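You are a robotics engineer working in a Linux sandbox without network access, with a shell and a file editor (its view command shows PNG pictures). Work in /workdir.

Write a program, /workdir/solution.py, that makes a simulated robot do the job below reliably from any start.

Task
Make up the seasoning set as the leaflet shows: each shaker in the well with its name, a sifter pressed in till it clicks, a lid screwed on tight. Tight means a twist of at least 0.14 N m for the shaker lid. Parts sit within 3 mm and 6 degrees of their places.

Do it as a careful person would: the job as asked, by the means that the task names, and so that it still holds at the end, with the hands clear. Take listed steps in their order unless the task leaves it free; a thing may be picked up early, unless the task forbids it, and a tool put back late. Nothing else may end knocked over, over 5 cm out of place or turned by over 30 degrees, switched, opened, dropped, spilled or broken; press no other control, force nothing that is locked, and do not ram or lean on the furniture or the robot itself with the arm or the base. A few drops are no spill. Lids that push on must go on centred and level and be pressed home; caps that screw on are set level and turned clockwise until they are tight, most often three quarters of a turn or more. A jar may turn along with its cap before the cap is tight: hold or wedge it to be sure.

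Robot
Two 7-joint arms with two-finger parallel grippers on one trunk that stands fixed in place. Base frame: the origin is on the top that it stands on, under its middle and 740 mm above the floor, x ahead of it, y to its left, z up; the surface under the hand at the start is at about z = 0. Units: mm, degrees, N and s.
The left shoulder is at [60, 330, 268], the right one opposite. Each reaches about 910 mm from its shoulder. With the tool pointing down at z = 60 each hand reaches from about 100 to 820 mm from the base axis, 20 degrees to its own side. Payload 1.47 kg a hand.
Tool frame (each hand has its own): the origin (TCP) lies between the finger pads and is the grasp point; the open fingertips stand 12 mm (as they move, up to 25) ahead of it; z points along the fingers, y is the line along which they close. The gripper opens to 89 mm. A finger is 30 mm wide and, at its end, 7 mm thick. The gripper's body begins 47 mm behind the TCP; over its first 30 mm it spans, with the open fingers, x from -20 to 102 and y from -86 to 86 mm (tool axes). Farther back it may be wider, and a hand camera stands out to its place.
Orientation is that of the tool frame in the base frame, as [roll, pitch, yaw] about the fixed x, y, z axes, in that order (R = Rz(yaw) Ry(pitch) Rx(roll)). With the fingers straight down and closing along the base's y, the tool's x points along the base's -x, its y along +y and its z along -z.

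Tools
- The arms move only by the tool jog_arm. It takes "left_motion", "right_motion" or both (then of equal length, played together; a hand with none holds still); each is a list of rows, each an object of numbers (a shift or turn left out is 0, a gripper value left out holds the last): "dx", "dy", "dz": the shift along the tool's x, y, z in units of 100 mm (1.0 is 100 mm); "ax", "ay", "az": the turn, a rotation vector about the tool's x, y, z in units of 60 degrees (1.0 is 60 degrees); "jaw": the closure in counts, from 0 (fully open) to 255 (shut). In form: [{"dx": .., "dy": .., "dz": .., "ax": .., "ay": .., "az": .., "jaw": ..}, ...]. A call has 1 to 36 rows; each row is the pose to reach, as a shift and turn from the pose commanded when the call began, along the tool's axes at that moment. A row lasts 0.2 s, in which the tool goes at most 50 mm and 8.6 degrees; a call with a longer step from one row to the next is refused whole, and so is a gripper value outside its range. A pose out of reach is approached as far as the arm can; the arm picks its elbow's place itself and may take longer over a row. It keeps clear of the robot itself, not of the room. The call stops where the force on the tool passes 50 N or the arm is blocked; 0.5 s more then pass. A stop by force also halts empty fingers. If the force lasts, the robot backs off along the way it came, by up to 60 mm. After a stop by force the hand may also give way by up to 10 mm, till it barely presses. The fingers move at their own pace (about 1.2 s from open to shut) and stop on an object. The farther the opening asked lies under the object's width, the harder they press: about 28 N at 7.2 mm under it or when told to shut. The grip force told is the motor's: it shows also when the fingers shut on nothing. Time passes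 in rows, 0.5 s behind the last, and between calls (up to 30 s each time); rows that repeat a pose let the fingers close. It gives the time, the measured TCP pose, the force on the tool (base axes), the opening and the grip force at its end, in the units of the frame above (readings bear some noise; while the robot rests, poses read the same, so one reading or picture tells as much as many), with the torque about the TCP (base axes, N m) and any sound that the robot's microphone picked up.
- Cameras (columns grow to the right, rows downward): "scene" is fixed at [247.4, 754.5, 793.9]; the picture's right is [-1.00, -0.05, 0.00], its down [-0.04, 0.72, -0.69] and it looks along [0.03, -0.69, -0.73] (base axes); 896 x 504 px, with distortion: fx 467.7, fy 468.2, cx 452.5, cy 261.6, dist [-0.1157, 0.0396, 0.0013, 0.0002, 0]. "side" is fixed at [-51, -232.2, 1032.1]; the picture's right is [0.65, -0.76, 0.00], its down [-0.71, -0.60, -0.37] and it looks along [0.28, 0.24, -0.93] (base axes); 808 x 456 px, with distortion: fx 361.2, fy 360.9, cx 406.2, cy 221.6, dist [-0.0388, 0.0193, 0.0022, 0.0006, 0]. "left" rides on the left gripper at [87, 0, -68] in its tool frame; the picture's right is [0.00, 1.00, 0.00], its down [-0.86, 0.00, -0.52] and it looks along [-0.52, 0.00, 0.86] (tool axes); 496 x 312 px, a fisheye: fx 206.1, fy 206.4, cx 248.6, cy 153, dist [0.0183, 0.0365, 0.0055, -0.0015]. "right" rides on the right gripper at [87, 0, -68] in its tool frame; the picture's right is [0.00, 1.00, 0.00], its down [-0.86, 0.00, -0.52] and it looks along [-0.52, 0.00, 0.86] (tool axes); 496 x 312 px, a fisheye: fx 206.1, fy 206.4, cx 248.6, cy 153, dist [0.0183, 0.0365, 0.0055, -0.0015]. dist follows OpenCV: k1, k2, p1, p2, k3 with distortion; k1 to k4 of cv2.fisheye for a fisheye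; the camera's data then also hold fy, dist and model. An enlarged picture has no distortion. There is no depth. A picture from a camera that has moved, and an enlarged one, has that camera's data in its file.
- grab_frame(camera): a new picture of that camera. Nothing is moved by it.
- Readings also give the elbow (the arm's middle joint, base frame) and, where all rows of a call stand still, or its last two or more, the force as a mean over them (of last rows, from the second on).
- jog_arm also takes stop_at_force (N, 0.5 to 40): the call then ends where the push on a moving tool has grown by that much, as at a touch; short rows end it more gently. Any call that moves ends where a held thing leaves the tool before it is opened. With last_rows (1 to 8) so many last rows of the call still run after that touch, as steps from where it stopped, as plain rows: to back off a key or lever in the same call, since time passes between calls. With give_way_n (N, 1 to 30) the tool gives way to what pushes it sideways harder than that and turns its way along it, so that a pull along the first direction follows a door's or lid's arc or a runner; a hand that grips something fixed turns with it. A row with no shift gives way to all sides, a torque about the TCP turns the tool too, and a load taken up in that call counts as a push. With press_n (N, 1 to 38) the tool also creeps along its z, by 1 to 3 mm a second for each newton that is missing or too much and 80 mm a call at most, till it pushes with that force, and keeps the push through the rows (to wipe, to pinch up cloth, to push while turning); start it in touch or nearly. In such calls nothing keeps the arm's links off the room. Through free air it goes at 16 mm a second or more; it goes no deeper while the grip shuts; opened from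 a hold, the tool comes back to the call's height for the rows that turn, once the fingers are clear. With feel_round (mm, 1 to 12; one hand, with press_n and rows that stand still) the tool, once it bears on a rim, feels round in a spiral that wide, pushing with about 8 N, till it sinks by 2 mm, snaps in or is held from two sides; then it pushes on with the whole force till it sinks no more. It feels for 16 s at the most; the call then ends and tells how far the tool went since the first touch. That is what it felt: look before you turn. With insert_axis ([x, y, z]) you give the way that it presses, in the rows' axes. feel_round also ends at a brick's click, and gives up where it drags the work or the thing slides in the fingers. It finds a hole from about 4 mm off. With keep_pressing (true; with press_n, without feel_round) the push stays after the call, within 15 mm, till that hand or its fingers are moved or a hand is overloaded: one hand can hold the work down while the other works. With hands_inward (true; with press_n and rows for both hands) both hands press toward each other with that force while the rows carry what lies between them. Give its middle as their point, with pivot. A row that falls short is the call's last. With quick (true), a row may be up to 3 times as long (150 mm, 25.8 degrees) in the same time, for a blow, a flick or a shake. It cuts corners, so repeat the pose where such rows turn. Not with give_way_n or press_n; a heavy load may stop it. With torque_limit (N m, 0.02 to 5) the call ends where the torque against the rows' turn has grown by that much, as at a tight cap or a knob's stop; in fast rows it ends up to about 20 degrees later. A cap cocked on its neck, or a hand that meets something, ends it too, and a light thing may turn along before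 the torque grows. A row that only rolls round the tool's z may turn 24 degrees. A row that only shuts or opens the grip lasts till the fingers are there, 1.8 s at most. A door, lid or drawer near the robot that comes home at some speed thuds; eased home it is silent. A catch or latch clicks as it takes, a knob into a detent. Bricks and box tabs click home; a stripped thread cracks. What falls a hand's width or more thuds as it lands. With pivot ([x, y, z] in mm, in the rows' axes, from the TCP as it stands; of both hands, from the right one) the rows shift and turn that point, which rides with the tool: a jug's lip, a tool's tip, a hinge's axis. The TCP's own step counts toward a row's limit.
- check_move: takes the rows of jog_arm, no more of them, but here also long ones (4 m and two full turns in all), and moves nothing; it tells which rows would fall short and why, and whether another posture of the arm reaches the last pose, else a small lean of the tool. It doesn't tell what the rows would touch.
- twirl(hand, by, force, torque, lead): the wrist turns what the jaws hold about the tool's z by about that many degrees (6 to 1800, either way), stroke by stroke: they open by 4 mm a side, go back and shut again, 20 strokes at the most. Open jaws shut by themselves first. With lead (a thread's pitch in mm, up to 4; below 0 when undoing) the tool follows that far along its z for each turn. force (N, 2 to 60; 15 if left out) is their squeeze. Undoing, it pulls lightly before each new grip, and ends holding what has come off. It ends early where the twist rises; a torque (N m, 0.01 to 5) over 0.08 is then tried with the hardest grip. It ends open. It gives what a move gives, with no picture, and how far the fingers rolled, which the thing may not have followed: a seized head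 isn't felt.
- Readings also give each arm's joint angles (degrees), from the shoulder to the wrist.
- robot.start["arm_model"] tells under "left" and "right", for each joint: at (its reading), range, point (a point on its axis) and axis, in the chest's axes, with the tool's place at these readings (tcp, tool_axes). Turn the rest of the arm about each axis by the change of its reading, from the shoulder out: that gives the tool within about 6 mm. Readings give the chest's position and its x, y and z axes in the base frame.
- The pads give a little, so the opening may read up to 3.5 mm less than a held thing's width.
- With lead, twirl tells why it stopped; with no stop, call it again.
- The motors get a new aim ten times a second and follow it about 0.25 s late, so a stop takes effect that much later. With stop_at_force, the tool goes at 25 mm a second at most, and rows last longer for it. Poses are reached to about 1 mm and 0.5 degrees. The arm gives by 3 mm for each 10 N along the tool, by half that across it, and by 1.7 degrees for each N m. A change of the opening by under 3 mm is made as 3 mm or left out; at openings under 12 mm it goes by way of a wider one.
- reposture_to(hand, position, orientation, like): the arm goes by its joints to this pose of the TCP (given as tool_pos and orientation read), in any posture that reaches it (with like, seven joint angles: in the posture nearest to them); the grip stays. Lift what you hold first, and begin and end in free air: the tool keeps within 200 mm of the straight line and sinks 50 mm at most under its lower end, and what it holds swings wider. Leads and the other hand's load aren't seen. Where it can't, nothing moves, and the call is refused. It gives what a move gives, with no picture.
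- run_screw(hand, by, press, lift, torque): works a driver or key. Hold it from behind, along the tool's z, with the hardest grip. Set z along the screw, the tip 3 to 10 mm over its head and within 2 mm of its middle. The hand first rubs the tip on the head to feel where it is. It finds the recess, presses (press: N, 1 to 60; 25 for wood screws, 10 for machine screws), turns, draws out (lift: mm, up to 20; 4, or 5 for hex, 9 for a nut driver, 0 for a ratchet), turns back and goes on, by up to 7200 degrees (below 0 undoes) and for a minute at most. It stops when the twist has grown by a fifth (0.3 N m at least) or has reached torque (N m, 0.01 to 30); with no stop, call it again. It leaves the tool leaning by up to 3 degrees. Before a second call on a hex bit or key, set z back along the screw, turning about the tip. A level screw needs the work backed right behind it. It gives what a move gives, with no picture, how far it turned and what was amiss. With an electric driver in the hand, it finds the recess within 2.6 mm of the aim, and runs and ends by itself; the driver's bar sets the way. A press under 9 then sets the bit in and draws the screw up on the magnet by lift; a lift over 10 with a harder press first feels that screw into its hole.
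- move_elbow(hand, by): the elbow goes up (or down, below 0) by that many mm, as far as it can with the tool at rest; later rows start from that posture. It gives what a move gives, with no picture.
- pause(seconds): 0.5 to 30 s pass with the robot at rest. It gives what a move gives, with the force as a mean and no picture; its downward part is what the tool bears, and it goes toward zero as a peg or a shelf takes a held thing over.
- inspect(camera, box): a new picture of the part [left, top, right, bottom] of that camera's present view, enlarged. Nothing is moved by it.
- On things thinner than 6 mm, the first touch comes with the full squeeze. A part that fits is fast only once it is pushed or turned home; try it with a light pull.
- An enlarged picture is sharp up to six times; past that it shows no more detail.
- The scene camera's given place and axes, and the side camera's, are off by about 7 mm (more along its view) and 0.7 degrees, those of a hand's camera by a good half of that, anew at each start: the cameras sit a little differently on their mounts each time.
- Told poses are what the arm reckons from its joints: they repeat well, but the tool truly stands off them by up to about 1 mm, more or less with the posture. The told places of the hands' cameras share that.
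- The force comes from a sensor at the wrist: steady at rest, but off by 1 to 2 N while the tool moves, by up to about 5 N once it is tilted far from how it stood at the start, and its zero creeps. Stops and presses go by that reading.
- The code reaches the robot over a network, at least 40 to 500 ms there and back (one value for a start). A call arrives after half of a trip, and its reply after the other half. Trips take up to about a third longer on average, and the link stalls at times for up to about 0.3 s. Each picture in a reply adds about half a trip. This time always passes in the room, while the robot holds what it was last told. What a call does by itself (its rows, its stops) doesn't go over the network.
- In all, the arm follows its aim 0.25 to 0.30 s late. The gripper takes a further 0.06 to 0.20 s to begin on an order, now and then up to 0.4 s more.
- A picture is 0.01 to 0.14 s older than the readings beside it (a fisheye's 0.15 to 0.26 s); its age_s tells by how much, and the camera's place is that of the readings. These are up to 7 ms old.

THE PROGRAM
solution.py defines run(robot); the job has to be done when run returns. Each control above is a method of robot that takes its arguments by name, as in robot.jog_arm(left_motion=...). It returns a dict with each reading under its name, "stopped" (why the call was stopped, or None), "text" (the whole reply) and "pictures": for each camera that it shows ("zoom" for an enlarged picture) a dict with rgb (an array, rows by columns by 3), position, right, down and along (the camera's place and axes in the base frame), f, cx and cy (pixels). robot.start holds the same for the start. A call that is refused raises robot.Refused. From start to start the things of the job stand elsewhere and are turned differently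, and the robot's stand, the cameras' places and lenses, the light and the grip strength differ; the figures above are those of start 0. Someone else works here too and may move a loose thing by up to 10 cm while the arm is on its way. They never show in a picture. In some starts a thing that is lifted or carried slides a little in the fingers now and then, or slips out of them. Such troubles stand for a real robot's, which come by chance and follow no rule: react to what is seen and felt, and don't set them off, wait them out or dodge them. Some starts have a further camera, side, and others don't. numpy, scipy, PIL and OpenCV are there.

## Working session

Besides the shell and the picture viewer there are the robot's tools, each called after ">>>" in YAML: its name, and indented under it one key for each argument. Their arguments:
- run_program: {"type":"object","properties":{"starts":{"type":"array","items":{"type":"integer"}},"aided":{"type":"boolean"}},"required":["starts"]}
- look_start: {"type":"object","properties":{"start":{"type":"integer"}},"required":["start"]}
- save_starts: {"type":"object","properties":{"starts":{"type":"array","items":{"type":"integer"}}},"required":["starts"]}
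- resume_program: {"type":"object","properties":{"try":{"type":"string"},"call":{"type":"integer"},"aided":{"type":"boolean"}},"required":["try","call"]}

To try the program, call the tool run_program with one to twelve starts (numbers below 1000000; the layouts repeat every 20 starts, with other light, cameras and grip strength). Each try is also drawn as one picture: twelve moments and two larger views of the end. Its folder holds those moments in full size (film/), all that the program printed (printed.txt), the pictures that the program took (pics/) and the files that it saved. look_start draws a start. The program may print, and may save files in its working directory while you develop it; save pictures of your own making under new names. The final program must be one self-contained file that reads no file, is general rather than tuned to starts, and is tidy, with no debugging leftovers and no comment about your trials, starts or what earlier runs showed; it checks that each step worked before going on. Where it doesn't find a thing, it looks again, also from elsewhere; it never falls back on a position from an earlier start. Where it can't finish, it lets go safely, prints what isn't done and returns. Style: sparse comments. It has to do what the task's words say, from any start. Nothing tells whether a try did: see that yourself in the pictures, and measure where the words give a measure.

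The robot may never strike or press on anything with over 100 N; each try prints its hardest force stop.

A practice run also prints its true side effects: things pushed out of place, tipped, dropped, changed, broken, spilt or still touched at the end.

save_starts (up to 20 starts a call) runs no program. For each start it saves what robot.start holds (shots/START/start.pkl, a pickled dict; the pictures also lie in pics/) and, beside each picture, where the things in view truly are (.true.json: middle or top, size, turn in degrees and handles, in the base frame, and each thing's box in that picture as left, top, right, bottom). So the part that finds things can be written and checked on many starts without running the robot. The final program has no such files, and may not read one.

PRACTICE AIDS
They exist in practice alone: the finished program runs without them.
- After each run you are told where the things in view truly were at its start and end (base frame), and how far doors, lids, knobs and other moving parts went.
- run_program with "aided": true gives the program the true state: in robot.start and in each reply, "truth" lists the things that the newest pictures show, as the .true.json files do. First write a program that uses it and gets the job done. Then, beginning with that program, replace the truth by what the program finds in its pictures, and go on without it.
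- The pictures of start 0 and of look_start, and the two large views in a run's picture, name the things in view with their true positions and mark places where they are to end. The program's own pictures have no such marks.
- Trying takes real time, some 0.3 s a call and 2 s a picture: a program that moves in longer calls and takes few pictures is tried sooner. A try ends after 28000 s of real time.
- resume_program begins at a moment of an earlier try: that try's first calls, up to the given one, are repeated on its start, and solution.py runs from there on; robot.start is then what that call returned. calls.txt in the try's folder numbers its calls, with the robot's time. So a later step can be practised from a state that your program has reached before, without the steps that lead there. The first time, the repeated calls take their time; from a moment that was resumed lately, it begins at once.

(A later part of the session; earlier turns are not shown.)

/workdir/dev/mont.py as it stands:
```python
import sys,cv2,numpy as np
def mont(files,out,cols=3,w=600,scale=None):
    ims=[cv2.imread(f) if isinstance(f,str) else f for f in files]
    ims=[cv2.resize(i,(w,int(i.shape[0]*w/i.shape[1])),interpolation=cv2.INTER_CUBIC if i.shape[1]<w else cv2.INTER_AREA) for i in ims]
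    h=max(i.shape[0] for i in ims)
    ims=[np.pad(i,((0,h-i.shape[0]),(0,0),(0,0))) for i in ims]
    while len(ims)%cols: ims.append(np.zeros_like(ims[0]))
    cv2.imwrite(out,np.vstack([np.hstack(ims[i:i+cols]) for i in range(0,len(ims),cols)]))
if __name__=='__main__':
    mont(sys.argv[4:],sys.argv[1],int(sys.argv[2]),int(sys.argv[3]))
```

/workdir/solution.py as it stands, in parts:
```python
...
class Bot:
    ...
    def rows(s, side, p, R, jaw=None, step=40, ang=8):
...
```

View /workdir/runs/003_start2/film.png

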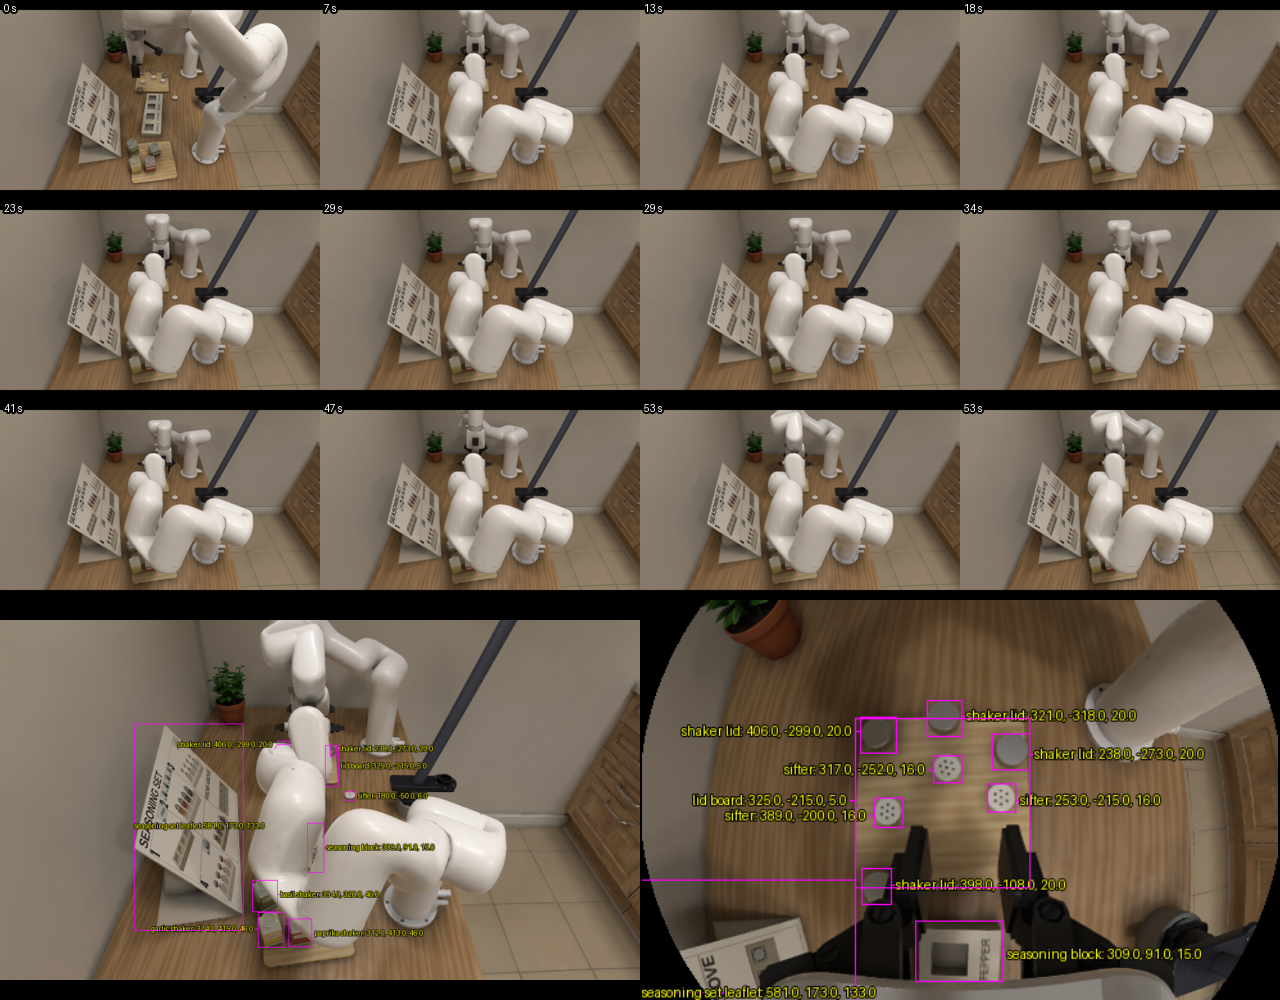

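```bash
cd /workdir; P=runs/003_start2/pics; python3 dev/mont.py pics/a.png 4 450 $P/006_zoom.png $P/011_zoom.png $P/017_zoom.png $P/028_zoom.png $P/008_zoom.png $P/013_zoom.png $P/019_zoom.png $P/030_zoom.png; cat $P/006_zoom.json; python3 - <<'EOF'
import pickle,numpy as np
for s in (0,1,2,5,12):
    d=pickle.load(open(f'/workdir/shots/{s}/start.pkl','rb'))
    for side in ('left','right'):
        m=d['arm_model'][side]
        from scipy.spatial.transform import Rotation as Rot
        pts=np.array(m['point']);ax=np.array(m['axis']);tcp=np.array(m['tcp']);T=np.array(m['tool_axes']).T
        q=np.array(m['at'])
        for j in range(7):
            R=Rot.from_rotvec(ax[j]/np.linalg.norm(ax[j])*-q[j],degrees=True).as_matrix()
            pts[j+1:]=(pts[j+1:]-pts[j])@R.T+pts[j]; ax[j+1:]=ax[j+1:]@R.T; tcp=R@(tcp-pts[j])+pts[j]; T=R@T
        if s in(0,1): print(s,side,np.round(pts,1).tolist(),np.round(ax,3).tolist(),np.round(tcp,1),np.round(T,3).tolist())
    print(d['left_joint angles'],d['right_joint angles'], [k for k in d if 'head' in k])
EOF
```

```text
{"position": [301.1, 49.5, 200.1], "right": [1.0, 0.003, -0.0012], "down": [0.0012, -0.0023, 1.0], "along": [0.003, -1.0, -0.0023], "f": 585.4, "cx": 255.3, "cy": 143.7, "age_s": 0.202}0 left [[60.0, 330.0, 0.0], [60.0, 330.0, 0.0], [60.0, 330.0, 293.0], [112.5, 329.9, 293.1], [35.0, 330.0, 635.6], [35.0, 330.0, 635.6], [-41.0, 330.0, 732.6]] [[0.0, 0.0, -1.0], [0.0, 1.0, 0.0], [0.0, 0.0, -1.0], [0.0, 1.0, 0.0], [0.0, 0.0, -1.0], [0.0, 1.0, -0.0], [0.0, -0.0, -1.0]] [-41.1 330.  882.4] [[-1.0, -0.0, -0.0], [0.0, -1.0, 0.0], [-0.0, -0.0, 1.0]]
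0 right [[60.0, -330.0, 0.0], [60.0, -330.0, 0.0], [60.0, -330.0, 293.0], [112.5, -330.0, 293.0], [35.0, -330.0, 635.5], [35.0, -330.0, 635.5], [-41.0, -330.0, 732.4]] [[0.0, 0.0, 1.0], [-0.0, 1.0, 0.0], [-0.0, -0.0, 1.0], [-0.0, 1.0, 0.0], [-0.0, -0.0, 1.0], [0.0, 1.0, 0.0], [0.0, -0.0, 1.0]] [ -40.9 -330.1  882.2] [[-1.0, -0.0, 0.0], [0.0, -1.0, -0.0], [0.0, -0.0, 1.0]]
[37.8, -15.6, -1.0, 114.7, -0.6, 80.9, -143.3] [77.8, -35.5, -44.5, 121.4, -24.2, 86.0, -139.1] []
1 left [[60.0, 330.0, 0.0], [60.0, 330.0, 0.0], [60.0, 330.0, 293.0], [112.5, 330.0, 293.0], [34.9, 330.0, 635.5], [34.9, 330.0, 635.5], [-41.2, 330.1, 732.6]] [[0.0, 0.0, -1.0], [-0.0, 1.0, 0.0], [0.0, -0.0, -1.0], [0.0, 1.0, -0.0], [0.0, -0.0, -1.0], [-0.0, 1.0, -0.0], [0.0, -0.0, -1.0]] [-41.2 330.  882.4] [[-1.0, 0.0, -0.0], [-0.0, -1.0, 0.0], [-0.0, 0.0, 1.0]]
1 right [[60.0, -330.0, 0.0], [60.0, -330.0, 0.0], [60.0, -330.0, 293.1], [112.5, -330.0, 293.0], [35.0, -329.9, 635.5], [35.0, -329.9, 635.5], [-41.0, -330.0, 732.5]] [[0.0, 0.0, 1.0], [-0.0, 1.0, 0.0], [-0.0, 0.0, 1.0], [-0.0, 1.0, -0.0], [-0.0, 0.0, 1.0], [-0.0, 1.0, -0.0], [-0.0, 0.0, 1.0]] [ -41.1 -330.   882.3] [[-1.0, 0.0, -0.0], [-0.0, -1.0, 0.0], [-0.0, 0.0, 1.0]]
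[61.2, -24.1, -23.1, 123.1, -9.3, 79.4, -138.3] [82.7, -23.3, -50.3, 121.3, -18.4, 74.8, -140.2] []
[61.0, -21.8, -22.5, 122.1, -8.3, 78.3, -138.2] [72.8, -45.0, -42.4, 129.4, -28.6, 87.4, -138.7] []
[79.4, -49.5, -44.9, 128.0, -32.4, 91.3, -134.3] [36.9, -12.4, 1.5, 115.5, 0.3, 76.8, -141.7] []
[26.8, -5.3, 2.3, 119.3, 0.3, 66.1, -151.1] [60.6, -44.1, -39.9, 129.5, -26.5, 87.3, -148.9] ['head pan, tilt']
```

View /workdir/pics/a.png

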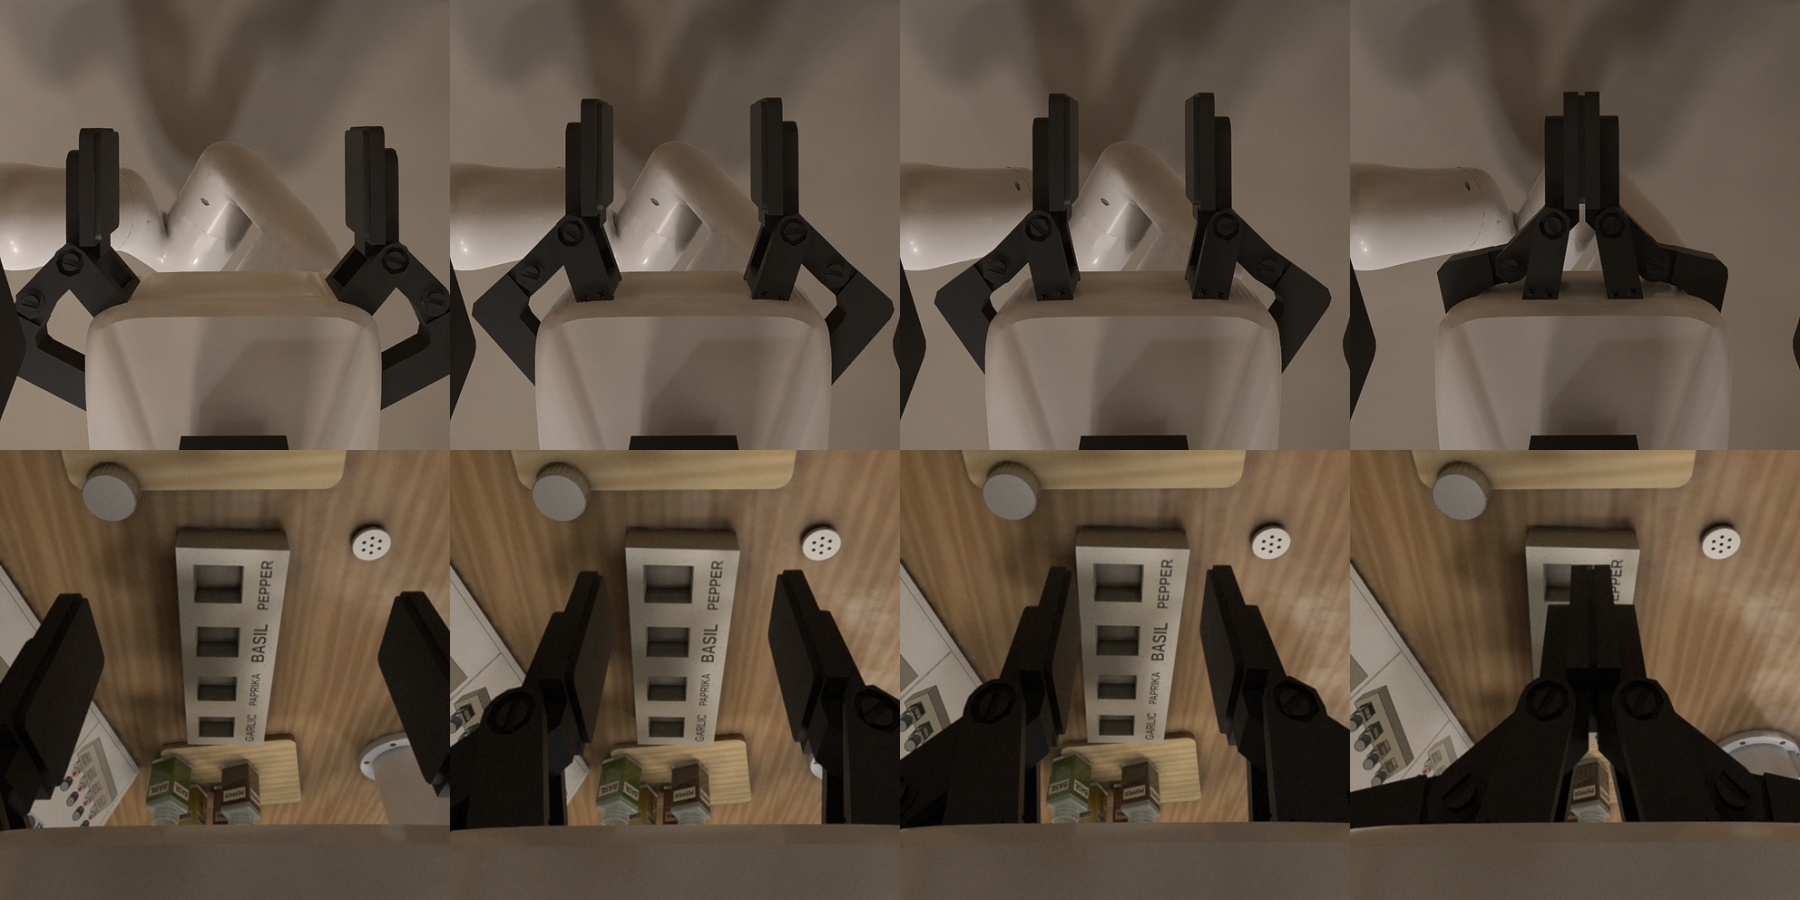

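```bash
cd /workdir; cat > dev/base.py <<'EOF'
import numpy as np, cv2, pickle
from scipy.spatial.transform import Rotation as Rot
CAM = np.array([87, 0, -68.])
def rv(v): return Rot.from_rotvec(v, degrees=True).as_matrix()
def pose_of(r, side):
    return np.array(r[side+'_tool_pos'], float), Rot.from_euler('xyz', r[side+'_orientation'], degrees=True).as_matrix()
def facing(psi, pitch=0.0):
    # psi: azimuth of the camera side; pitch>0: fingers swing toward the camera side (31 = camera looks straight down)
    return rv([0,0,psi]) @ np.diag([1., -1, -1]) @ rv([0,pitch,0])
def split(R):
    z = -R[:,2]; ax = np.cross([0,0,1.], z); s = np.linalg.norm(ax)
    t = ax/s*np.degrees(np.arctan2(s, z[2])) if s > 1e-9 else np.zeros(3)
    x = rv(-t) @ R[:,0]
    return np.degrees(np.arctan2(x[1], x[0])), t
def wrap(a): return (a+180) % 360 - 180
def project(pic, P):
    P = np.atleast_2d(np.asarray(P, float)) - pic['position']
    q = np.c_[P @ pic['right'], P @ pic['down'], P @ pic['along']]
    xy = q[:, :2] / q[:, 2:]
    m = pic.get('model')
    if m == 'fisheye':
        r = np.hypot(q[:,0], q[:,1]) + 1e-9; t = np.arctan2(r, q[:,2]); k = pic['dist']
        xy = q[:, :2] * (t*(1+k[0]*t**2+k[1]*t**4+k[2]*t**6+k[3]*t**8)/r)[:, None]
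    elif m == 'radial':
        k1,k2,p1,p2,k3 = pic['dist']; x,y = xy.T; r2 = x*x+y*y; g = 1+k1*r2+k2*r2**2+k3*r2**3
        xy = np.c_[x*g+2*p1*x*y+p2*(r2+2*x*x), y*g+p1*(r2+2*y*y)+2*p2*x*y]
    return xy*[pic['f'], pic.get('fy', pic['f'])] + [pic['cx'], pic['cy']]
class Bot:
    def __init__(s, robot):
        s.robot = robot; s.r = robot.start; s.fish = dict(robot.start['pictures'])
    def pose(s, side): return pose_of(s.r, side)
    def move(s, side, p, R, jaw=None, step=40, ang=8, **kw):
        p = np.asarray(p, float)
        p0, R0 = s.pose(side); q = s.r[side+'_joint angles']; sg = 1 if side == 'right' else -1
        a0, t0 = split(R0); a1, t1 = split(R)
        sh = np.array([60, -330*sg]); az = lambda p: np.degrees(np.arctan2(p[1]-sh[1], p[0]-sh[0]))
        guess = az(p0) - sg*q[6]; a0 = guess + wrap(a0-guess); a1 = az(p) + wrap(a1-az(p))
        n = int(max(1, np.ceil(np.linalg.norm(p-p0)/step), np.ceil((abs(a1-a0)+np.linalg.norm(t1-t0))/ang)))
        path = [(p0+(p-p0)*t, rv(t0+(t1-t0)*t) @ facing(a0+(a1-a0)*t)) for t in np.arange(1,n+1)/n]
        while path:
            part, path = path[:20], path[20:]
            p0, R0 = s.pose(side); rows = []
            for pp, RR in part:
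                row = dict(zip(('dx','dy','dz','ax','ay','az'), map(float, np.r_[R0.T@(pp-p0)/100, Rot.from_matrix(R0.T@RR).as_rotvec(degrees=True)/60])))
                if jaw is not None: row['jaw'] = jaw
                rows.append(row)
            s.r = s.robot.jog_arm(**{side+'_motion': rows}, **kw)
        return s.r
    def grip(s, side, width):
        s.r = s.robot.jog_arm(**{side+'_motion': [{'jaw': float(np.clip(255*(1-width/89), 0, 255))}]}); return s.r
    def look(s, side, tgt, psi, pitch, dist):
        R = facing(psi, pitch); al = R @ np.array([-.5175, 0, .8557])
        return s.move(side, np.asarray(tgt, float) - al*dist - R@CAM, R)
    def zoom(s, side, P, half):
        p, R = s.pose(side)
        pic = dict(s.fish[side], position=p+R@CAM, right=R[:,1], down=R@[-.8557,0,-.5175], along=R@[-.5175,0,.8557])
        u, v = project(pic, P)[0]
        h = half*pic['f']/np.linalg.norm(np.asarray(P)-pic['position'])
        H, W = pic['rgb'].shape[:2]
        box = [int(max(0,u-h)), int(max(0,v-h)), int(min(W,u+h)), int(min(H,v+h))]
        return s.robot.inspect(camera=side, box=box)['pictures']['zoom']
    def say(s, side, tag=''):
        r = s.r
        extra = [l for l in r['text'].split('\n') if not l.startswith(('left_','right_','chest','time','left joints','right joints','head'))]
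        print(tag, 't', r.get('time'), 'p', r[side+'_tool_pos'], r[side+'_orientation'], 'F', r[side+'_wrist_force'], 'T', r[side+'_wrist_torque'], 'w', r[side+'_gripper_width'], r[side+'_gripper_force'], 'q', r[side+'_joint angles'], 'el', r[side+'_elbow'], r['stopped'], extra)
EOF
cat dev/base.py > solution.py; cat >> solution.py <<'EOF'

def run(robot):
    b = Bot(robot)
    b.move('right', [400,-220,300], facing(90)); b.say('right')
    b.move('right', [400,-220,300], facing(20)); b.say('right')
    b.look('right', [253,-143,16], 0, 31, 200); b.say('right'); b.zoom('right', [253,-143,16], 28)
    b.look('right', [253,-143,16], 0, -20, 190); b.say('right'); b.zoom('right', [253,-143,16], 28)
    b.look('right', [298,-274,20], 0, -20, 190); b.say('right'); b.zoom('right', [298,-274,20], 32)
    b.look('right', [220,-321,16], 0, 0, 200); b.say('right'); b.zoom('right', [220,-321,16], 32)
    b.look('right', [126,-240,6], 30, 0, 240); b.say('right'); b.zoom('right', [126,-240,6], 32)
    b.move('right', [300,-220,200], facing(20)); b.say('right')
    b.move('left', [340,200,300], facing(-90)); b.say('left')
    b.look('left', [320,78,30], -90, 31, 330); b.say('left'); b.zoom('left', [310,78,30], 170)
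    b.look('left', [322,113,30], -90, 31, 200); b.say('left'); b.zoom('left', [322,113,30], 40)
    b.look('left', [322,113,30], -90, 0, 200); b.say('left'); b.zoom('left', [322,113,30], 40)
    b.move('left', [340,300,250], facing(0)); b.say('left')
    b.look('left', [447,426,21], 90, 31, 220); b.say('left'); b.zoom('left', [447,426,21], 55)
    b.look('left', [321,443,82], 90, 31, 200); b.say('left'); b.zoom('left', [321,443,82], 35)
    b.look('left', [321,443,50], 60, -25, 220); b.say('left'); b.zoom('left', [321,443,50], 55)
    b.look('left', [262,288,50], -45, -15, 220); b.say('left'); b.zoom('left', [262,288,50], 55)
    b.look('left', [262,288,50], 45, -15, 220); b.say('left'); b.zoom('left', [262,288,50], 55)
EOF
```

```text
(no output)
```

>>> run_program:
  starts: [0]

```text
start 0: the program ran to its end; ended at 49 s after 31 calls; force stops 0; side effects: pressed on wallx- with the arm or base; picture: runs/004_start0/film.png
truly, at the start (base frame, mm): seasoning block middle [307.0, 78.0, 15.0], turned -95.0 degrees; garlic shaker middle [321.0, 443.0, 46.0], turned -81.0 degrees; paprika shaker middle [258.0, 425.0, 46.0], turned 78.0 degrees; basil shaker middle [447.0, 426.0, 21.0], turned 38.0 degrees; pepper shaker middle [262.0, 288.0, 46.0], turned 1.0 degrees; sifter middle [253.0, -143.0, 16.0], turned 90.0 degrees; sifter middle [126.0, -240.0, 6.0], turned 17.0 degrees; sifter middle [353.0, -119.0, 16.0], turned 60.0 degrees; sifter middle [313.0, -207.0, 16.0], turned 110.0 degrees; shaker lid middle [220.0, -321.0, 16.0], turned -10.0 degrees; shaker lid middle [298.0, -274.0, 20.0], turned 167.0 degrees; shaker lid middle [428.0, -275.0, 20.0], turned 159.0 degrees; shaker lid middle [424.0, -142.0, 20.0], turned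 -61.0 degrees; seasoning set leaflet middle [562.0, 199.0, 133.0], turned -90.0 degrees; lid board middle [325.0, -215.0, 5.0], turned -90.0 degrees; shaker board middle [310.0, 374.0, 5.0], turned -87.0 degrees
truly, at the end (base frame, mm): seasoning block middle [307.0, 78.0, 15.0], turned -95.0 degrees; garlic shaker middle [321.0, 443.0, 46.0], turned -81.0 degrees; paprika shaker middle [258.0, 425.0, 46.0], turned 78.0 degrees; basil shaker middle [447.0, 426.0, 21.0], turned 38.0 degrees; pepper shaker middle [262.0, 288.0, 46.0], turned 1.0 degrees; sifter middle [253.0, -143.0, 16.0], turned 90.0 degrees; sifter middle [126.0, -240.0, 6.0], turned 17.0 degrees; sifter middle [353.0, -119.0, 16.0], turned 60.0 degrees; sifter middle [313.0, -207.0, 16.0], turned 110.0 degrees; shaker lid middle [220.0, -321.0, 16.0], turned -10.0 degrees; shaker lid middle [364.0, -263.0, 20.0], turned 168.0 degrees; shaker lid middle [428.0, -275.0, 20.0], turned 159.0 degrees; shaker lid middle [424.0, -142.0, 20.0], turned -61.0 degrees; shaker board middle [310.0, 374.0, 5.0], turned -87.0 degrees; lid board middle [325.0, -215.0, 5.0], turned -90.0 degrees; seasoning set leaflet middle [562.0, 199.0, 133.0], turned -90.0 degrees
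, -0.1, 0.1] T [0.02, -0.06, 0.0] w 88.9 0.1 q [19.1, -33.9, 4.5, 135.6, 2.5, 78.1, -67.6] el [-55.0, 365.1, 539.9] None ['hardest press of base, trunk or arm so far: 176 N', 'stops so far: 2']
 t 23.5 p [319.7, 116.5, 257.5] [179.8, -31.1, -89.9] F [0.3, 0.1, -0.5] T [-0.04, 0.07, 0.03] w 88.9 0.0 q [29.1, -39.5, -5.2, 152.8, 30.1, 56.7, -79.9] el [-64.9, 405.0, 527.0] None ['hardest press of base, trunk or arm so far: 176 N', 'stops so far: 2']
 t 25.4 p [322.3, 152.0, 126.2] [179.8, -31.4, -90.0] F [0.1, -0.4, -0.5] T [0.03, 0.03, 0.05] w 88.9 0.0 q [33.8, -27.4, -14.6, 165.6, 40.3, 36.7, -101.8] el [-7.1, 391.0, 551.8] None ['hardest press of base, trunk or arm so far: 176 N', 'stops so far: 2']
 t 27.4 p [321.7, 96.4, 133.3] [-179.7, 0.6, -90.0] F [-0.3, -0.3, -0.2] T [0.04, -0.04, 0.0] w 88.9 0.1 q [25.0, -15.3, 17.2, 149.1, 5.4, 45.9, -52.2] el [26.9, 328.0, 563.9] None ['hardest press of base, trunk or arm so far: 176 N', 'stops so far: 2']
 t 30.8 p [340.8, 300.8, 249.7] [179.4, 0.0, -0.1] F [-0.3, -0.6, 0.2] T [0.09, -0.04, 0.0] w 88.9 0.0 q [-5.0, -39.5, 8.5, 147.0, 6.3, 72.3, -0.4] el [-85.1, 309.2, 527.1] None ['hardest press of base, trunk or arm so far: 176 N', 'stops so far: 2']
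 t 34.8 p [446.9, 387.2, 138.1] [-179.9, -31.3, 90.2] F [-0.4, -0.4, -0.2] T [0.04, -0.07, -0.08] w 88.9 0.1 q [-41.9, -5.9, 47.7, 140.5, -34.6, 52.5, 119.4] el [90.1, 304.1, 562.9] None ['hardest press of base, trunk or arm so far: 176 N', 'stops so far: 2']
 t 36.8 p [320.2, 403.8, 178.1] [179.9, -30.9, 90.0] F [-0.1, -0.2, -0.3] T [0.04, -0.02, -0.06] w 88.9 0.0 q [-25.1, -44.0, 32.0, 163.0, -11.2, 56.3, 95.4] el [-84.0, 232.0, 510.1] None ['hardest press of base, trunk or arm so far: 176 N', 'stops so far: 2']
 t 40.2 p [359.4, 508.7, 148.8] [-179.7, 24.9, 59.9] F [-0.4, -0.2, -0.3] T [0.03, -0.02, 0.03] w 88.9 0.1 q [-28.8, 1.3, -8.0, 128.0, 9.8, 74.2, 18.3] el [108.1, 364.9, 560.2] None ['hardest press of base, trunk or arm so far: 176 N', 'stops so far: 2']
 t 45.0 p [301.9, 247.5, 158.2] [180.0, 15.2, -45.2] F [-0.1, -0.3, -0.2] T [0.05, 0.01, -0.04] w 88.9 0.0 q [6.1, -27.2, 16.7, 152.2, 1.3, 67.9, -25.7] el [-29.9, 324.0, 551.9] None ['hardest press of base, trunk or arm so far: 176 N', 'stops so far: 2']
 t 49.0 p [302.6, 328.4, 159.4] [179.9, 15.1, 45.5] F [0.2, -0.1, 0.0] T [0.04, 0.05, -0.01] w 88.9 0.0 q [-18.8, -32.0, 10.5, 155.9, 15.2, 68.9, 27.8] el [-42.9, 285.2, 544.0] None ['hardest press of base, trunk or arm so far: 176 N', 'stops so far: 2']
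```

```bash
cd /workdir; head -9 runs/004_start0/printed.txt | sed 's/F \[.*\] w//' | cut -c1-420; P=runs/004_start0/pics; python3 dev/mont.py pics/a.png 4 480 $P/*_zoom.png; ls $P | grep zoom.png | tr '\n' ' '
```

```text
 t 3.1 p [399.6, -220.8, 299.8] [-180.0, 0.1, 90.1]  88.9 0.1 q [55.7, -28.3, -30.4, 127.8, -14.3, 77.6, -58.6] el [26.0, -427.0, 546.9] None []
 t 5.7 p [399.8, -219.1, 299.6] [179.9, 0.1, 19.9]  88.9 0.1 q [41.5, -25.2, -19.2, 128.0, -8.3, 76.3, 6.1] el [12.0, -396.0, 554.0] None []
 t 8.2 p [214.9, -141.9, 113.0] [-179.5, -31.4, -0.1]  88.9 0.1 q [70.7, -50.4, 0.3, 181.2, -42.4, 46.1, 100.2] el [-4.0, -511.9, 494.9] None []
 t 10.7 p [295.5, -144.3, 101.3] [179.8, 20.4, -0.2]  88.9 0.1 q [88.5, -12.7, -57.2, 146.2, 0.5, 58.0, 33.4] el [103.1, -368.0, 560.0] None []
 t 12.7 p [340.9, -274.0, 104.7] [-179.6, 19.8, -0.1]  88.9 0.1 q [75.3, -19.7, -66.0, 145.8, -14.6, 63.1, 22.7] el [86.1, -418.0, 550.8] None []
 t 14.4 p [237.2, -320.8, 119.2] [179.8, 0.0, 0.2]  88.9 0.0 q [34.2, -73.7, -37.6, 177.3, -37.4, 75.9, 32.4] el [-144.8, -508.1, 390.1] None []
 t 17.1 p [203.1, -278.1, 130.9] [179.9, -0.2, 12.2]  88.9 0.1 q [42.6, -82.5, -26.2, 179.9, -26.4, 82.5, 30.4] el [-134.0, -539.8, 353.2] stopped in row 4 (right hand): the arm was blocked (forearm on something outside); the commanded pose is now the measured one ['the right forearm leant on something, up to 178 N', 'hardest press of base, trunk or arm so far: 176 N', 'stops so far: 1', 'stopped in row 4 (right hand
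 t 18.6 p [207.8, -275.4, 135.6] [-179.9, -0.3, 12.2]  88.9 0.0 q [43.7, -80.5, -26.5, 178.7, -26.5, 81.4, 30.9] el [-127.1, -540.9, 363.0] stopped in row 2 (right hand): the arm was blocked; the commanded pose is now the measured one ['the right forearm leant on something, up to 32 N', 'hardest press of base, trunk or arm so far: 176 N', 'stops so far: 2', 'stopped in row 2 (right hand): the arm was blocked; the com
 t 21.9 p [339.7, 200.1, 299.7] [-179.8, 0.1, -89.9]  88.9 0.1 q [19.1, -33.9, 4.5, 135.6, 2.5, 78.1, -67.6] el [-55.0, 365.1, 539.9] None ['hardest press of base, trunk or arm so far: 176 N', 'stops so far: 2']
005_zoom.png 007_zoom.png 010_zoom.png 012_zoom.png 015_zoom.png 020_zoom.png 022_zoom.png 024_zoom.png 028_zoom.png 031_zoom.png 033_zoom.png 036_zoom.png 038_zoom.png 
```

View /workdir/pics/a.png

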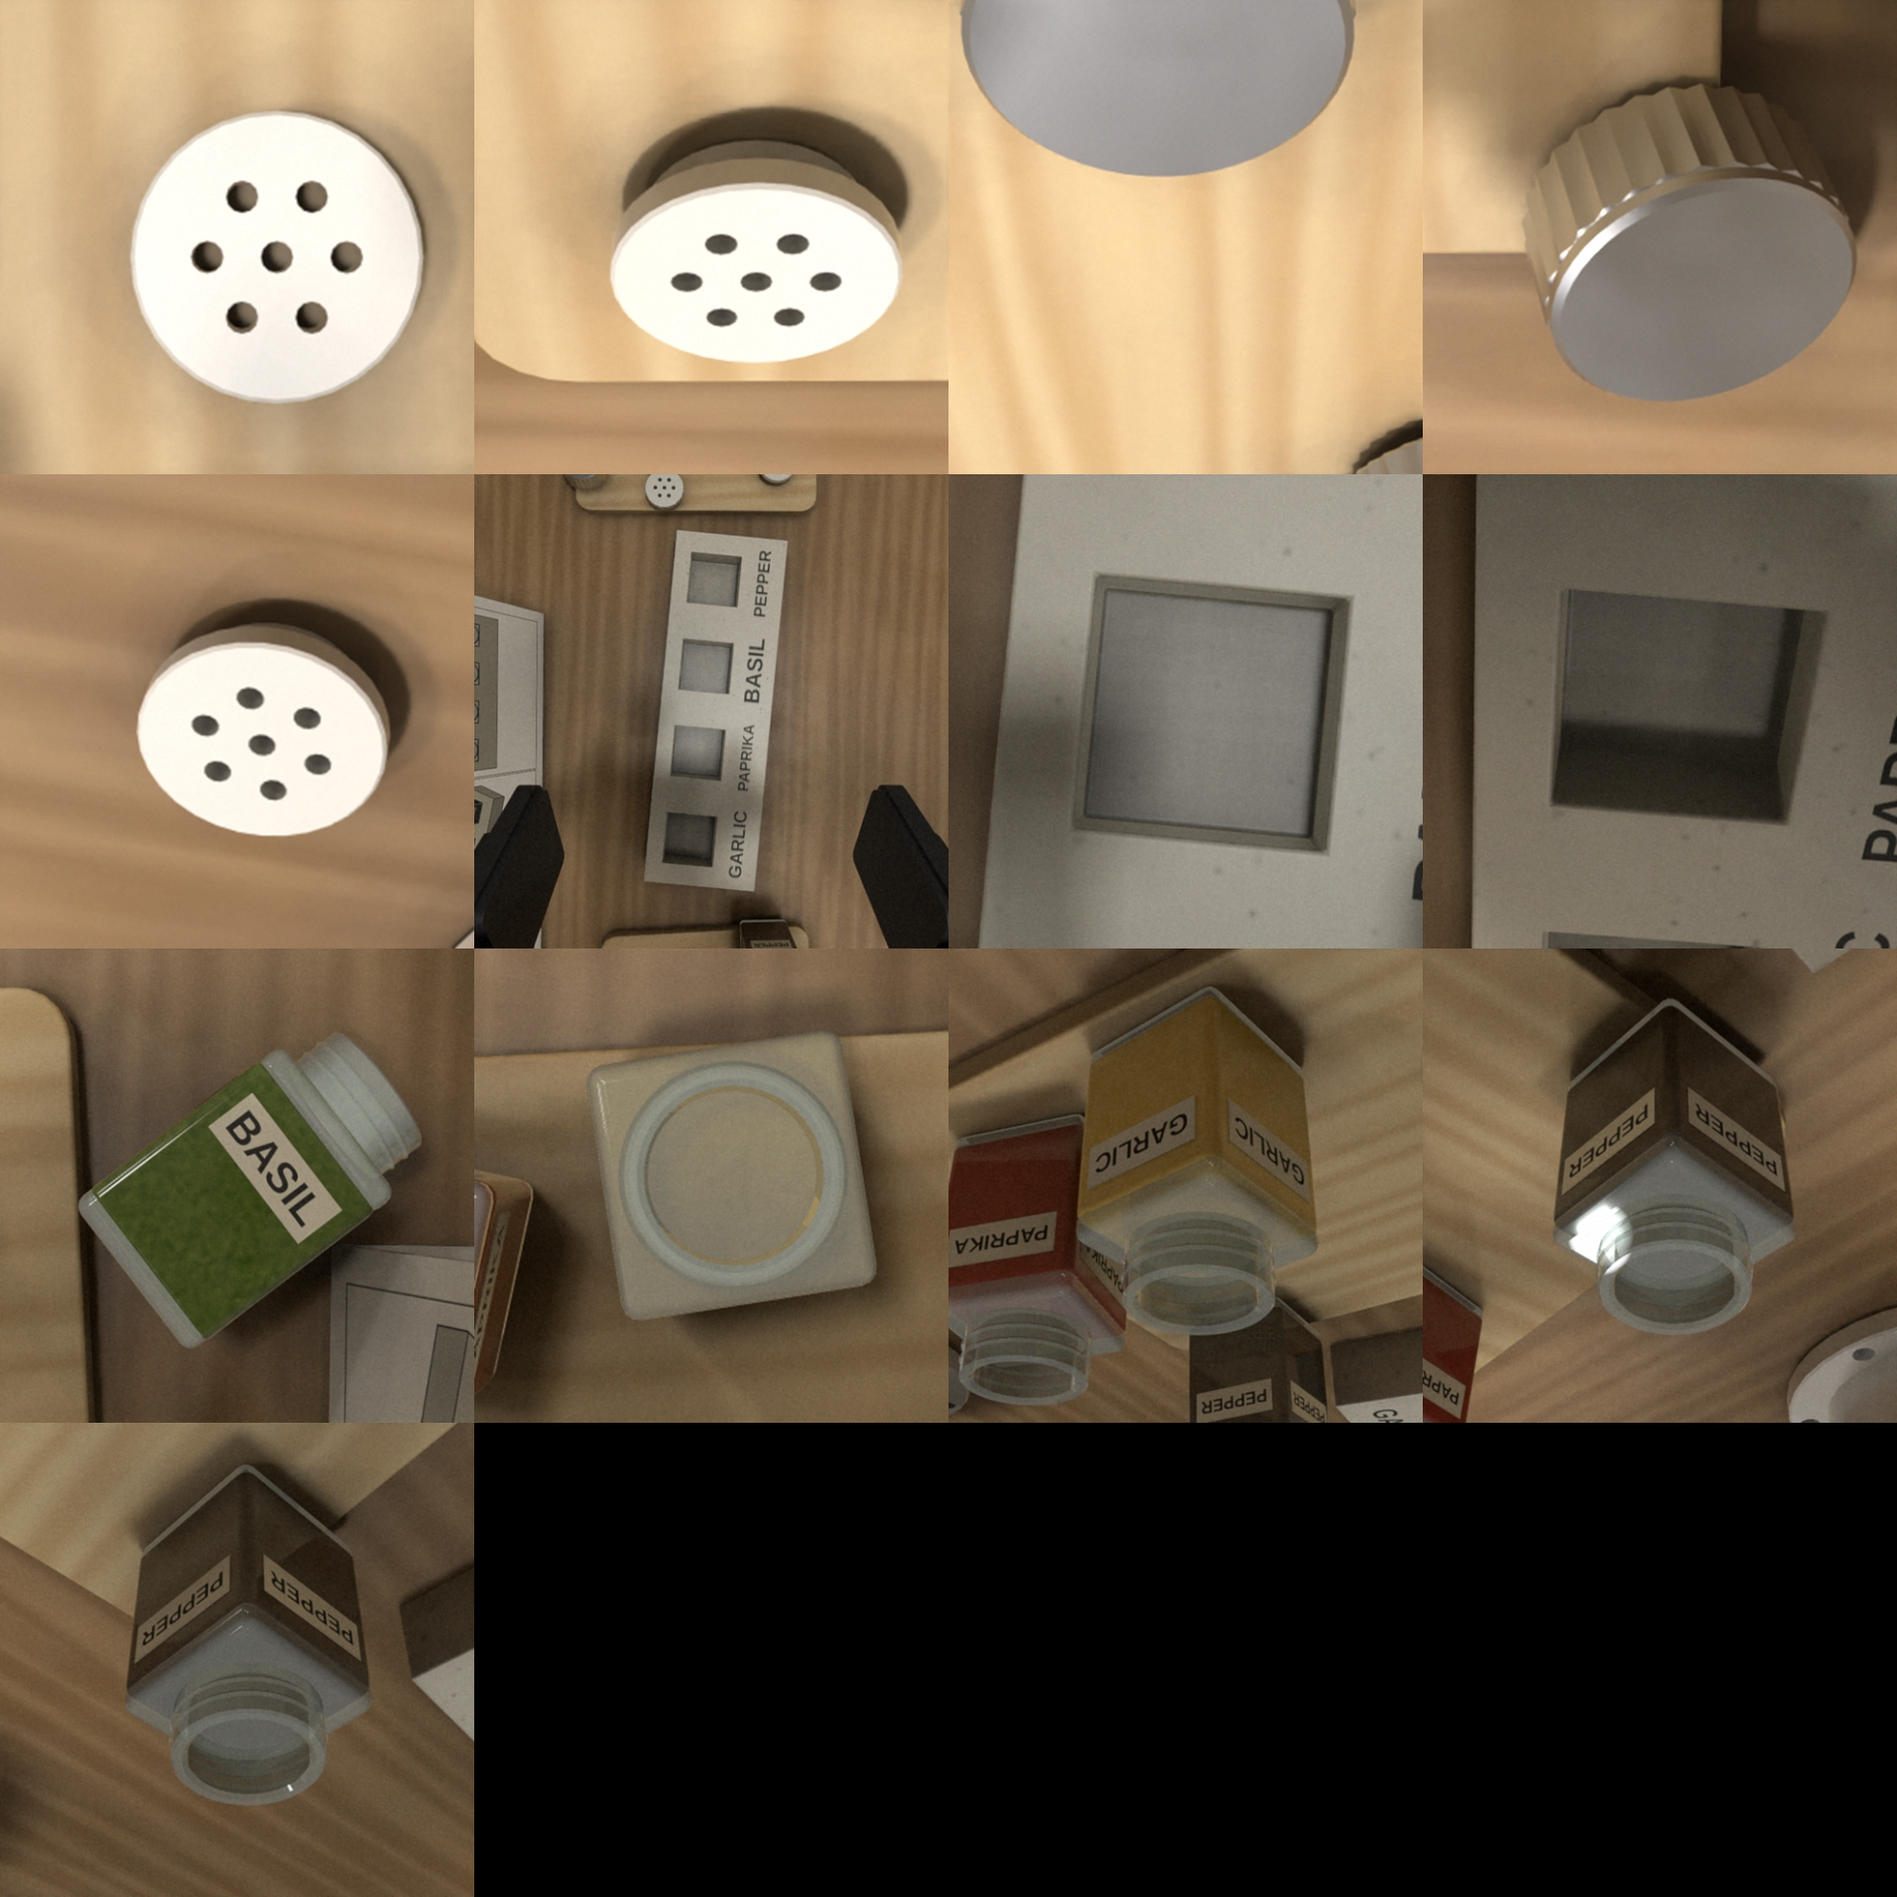

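```bash
cd /workdir
python3 - <<'EOF'
import sys; sys.path.insert(0,'/workdir/dev')
from base import *
import json
def load(f):
    d=json.load(open(f+'.json')); d={k:(np.array(v) if isinstance(v,list) else v) for k,v in d.items()}; d['bgr']=cv2.imread(f+'.png'); return d
def rect(p,c,half,z,res,yaw=0):
    g=np.arange(-half,half,res); U,V=np.meshgrid(g,g); R=rv([0,0,yaw])
    P=np.c_[U.ravel(),-V.ravel(),0*U.ravel()]@R.T+[c[0],c[1],z]
    uv=project(p,P).reshape(len(g),len(g),2).astype(np.float32)
    im=cv2.remap(p['bgr'],uv[...,0],uv[...,1],cv2.INTER_CUBIC)
    return im
P='/workdir/runs/004_start0/pics/'
a=rect(load(P+'020_zoom'),(307,78),160,30,0.25,-95)[400:880]
b=rect(load(P+'028_zoom'),(447,426),50,42,0.125,38)
c=rect(load(P+'031_zoom'),(321,443),30,82,0.125,-81)
d=rect(load(P+'022_zoom'),(322,113),30,30,0.125,-95)
out=np.zeros((1440,1280,3),np.uint8); out[:480]=a; out[480:1280,:800]=b; out[480:960,800:]=c; out[960:,800:]=d
out=np.clip(out*1.5,0,255).astype(np.uint8)
cv2.imwrite('/workdir/pics/a.png',out)
# table extents in all starts
ims=[]
for s in (5,8,12,19):
    d=pickle.load(open(f'/workdir/shots/{s}/start.pkl','rb'))
    for cam in ('scene','side'):
        p=d['pictures'][cam]; p['bgr']=p['rgb'][...,::-1].copy()
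        im=rect(p,(300,0),800,0,4,90)
        for y in (-400,-500,-600): cv2.line(im,(int((y+800)/4),0),(int((y+800)/4),30),(0,0,255),1)
        ims.append(im)
cv2.imwrite('/workdir/pics/b.png',np.vstack([np.hstack(ims[0::2]),np.hstack(ims[1::2])]))
EOF
```

```text
(no output)
```

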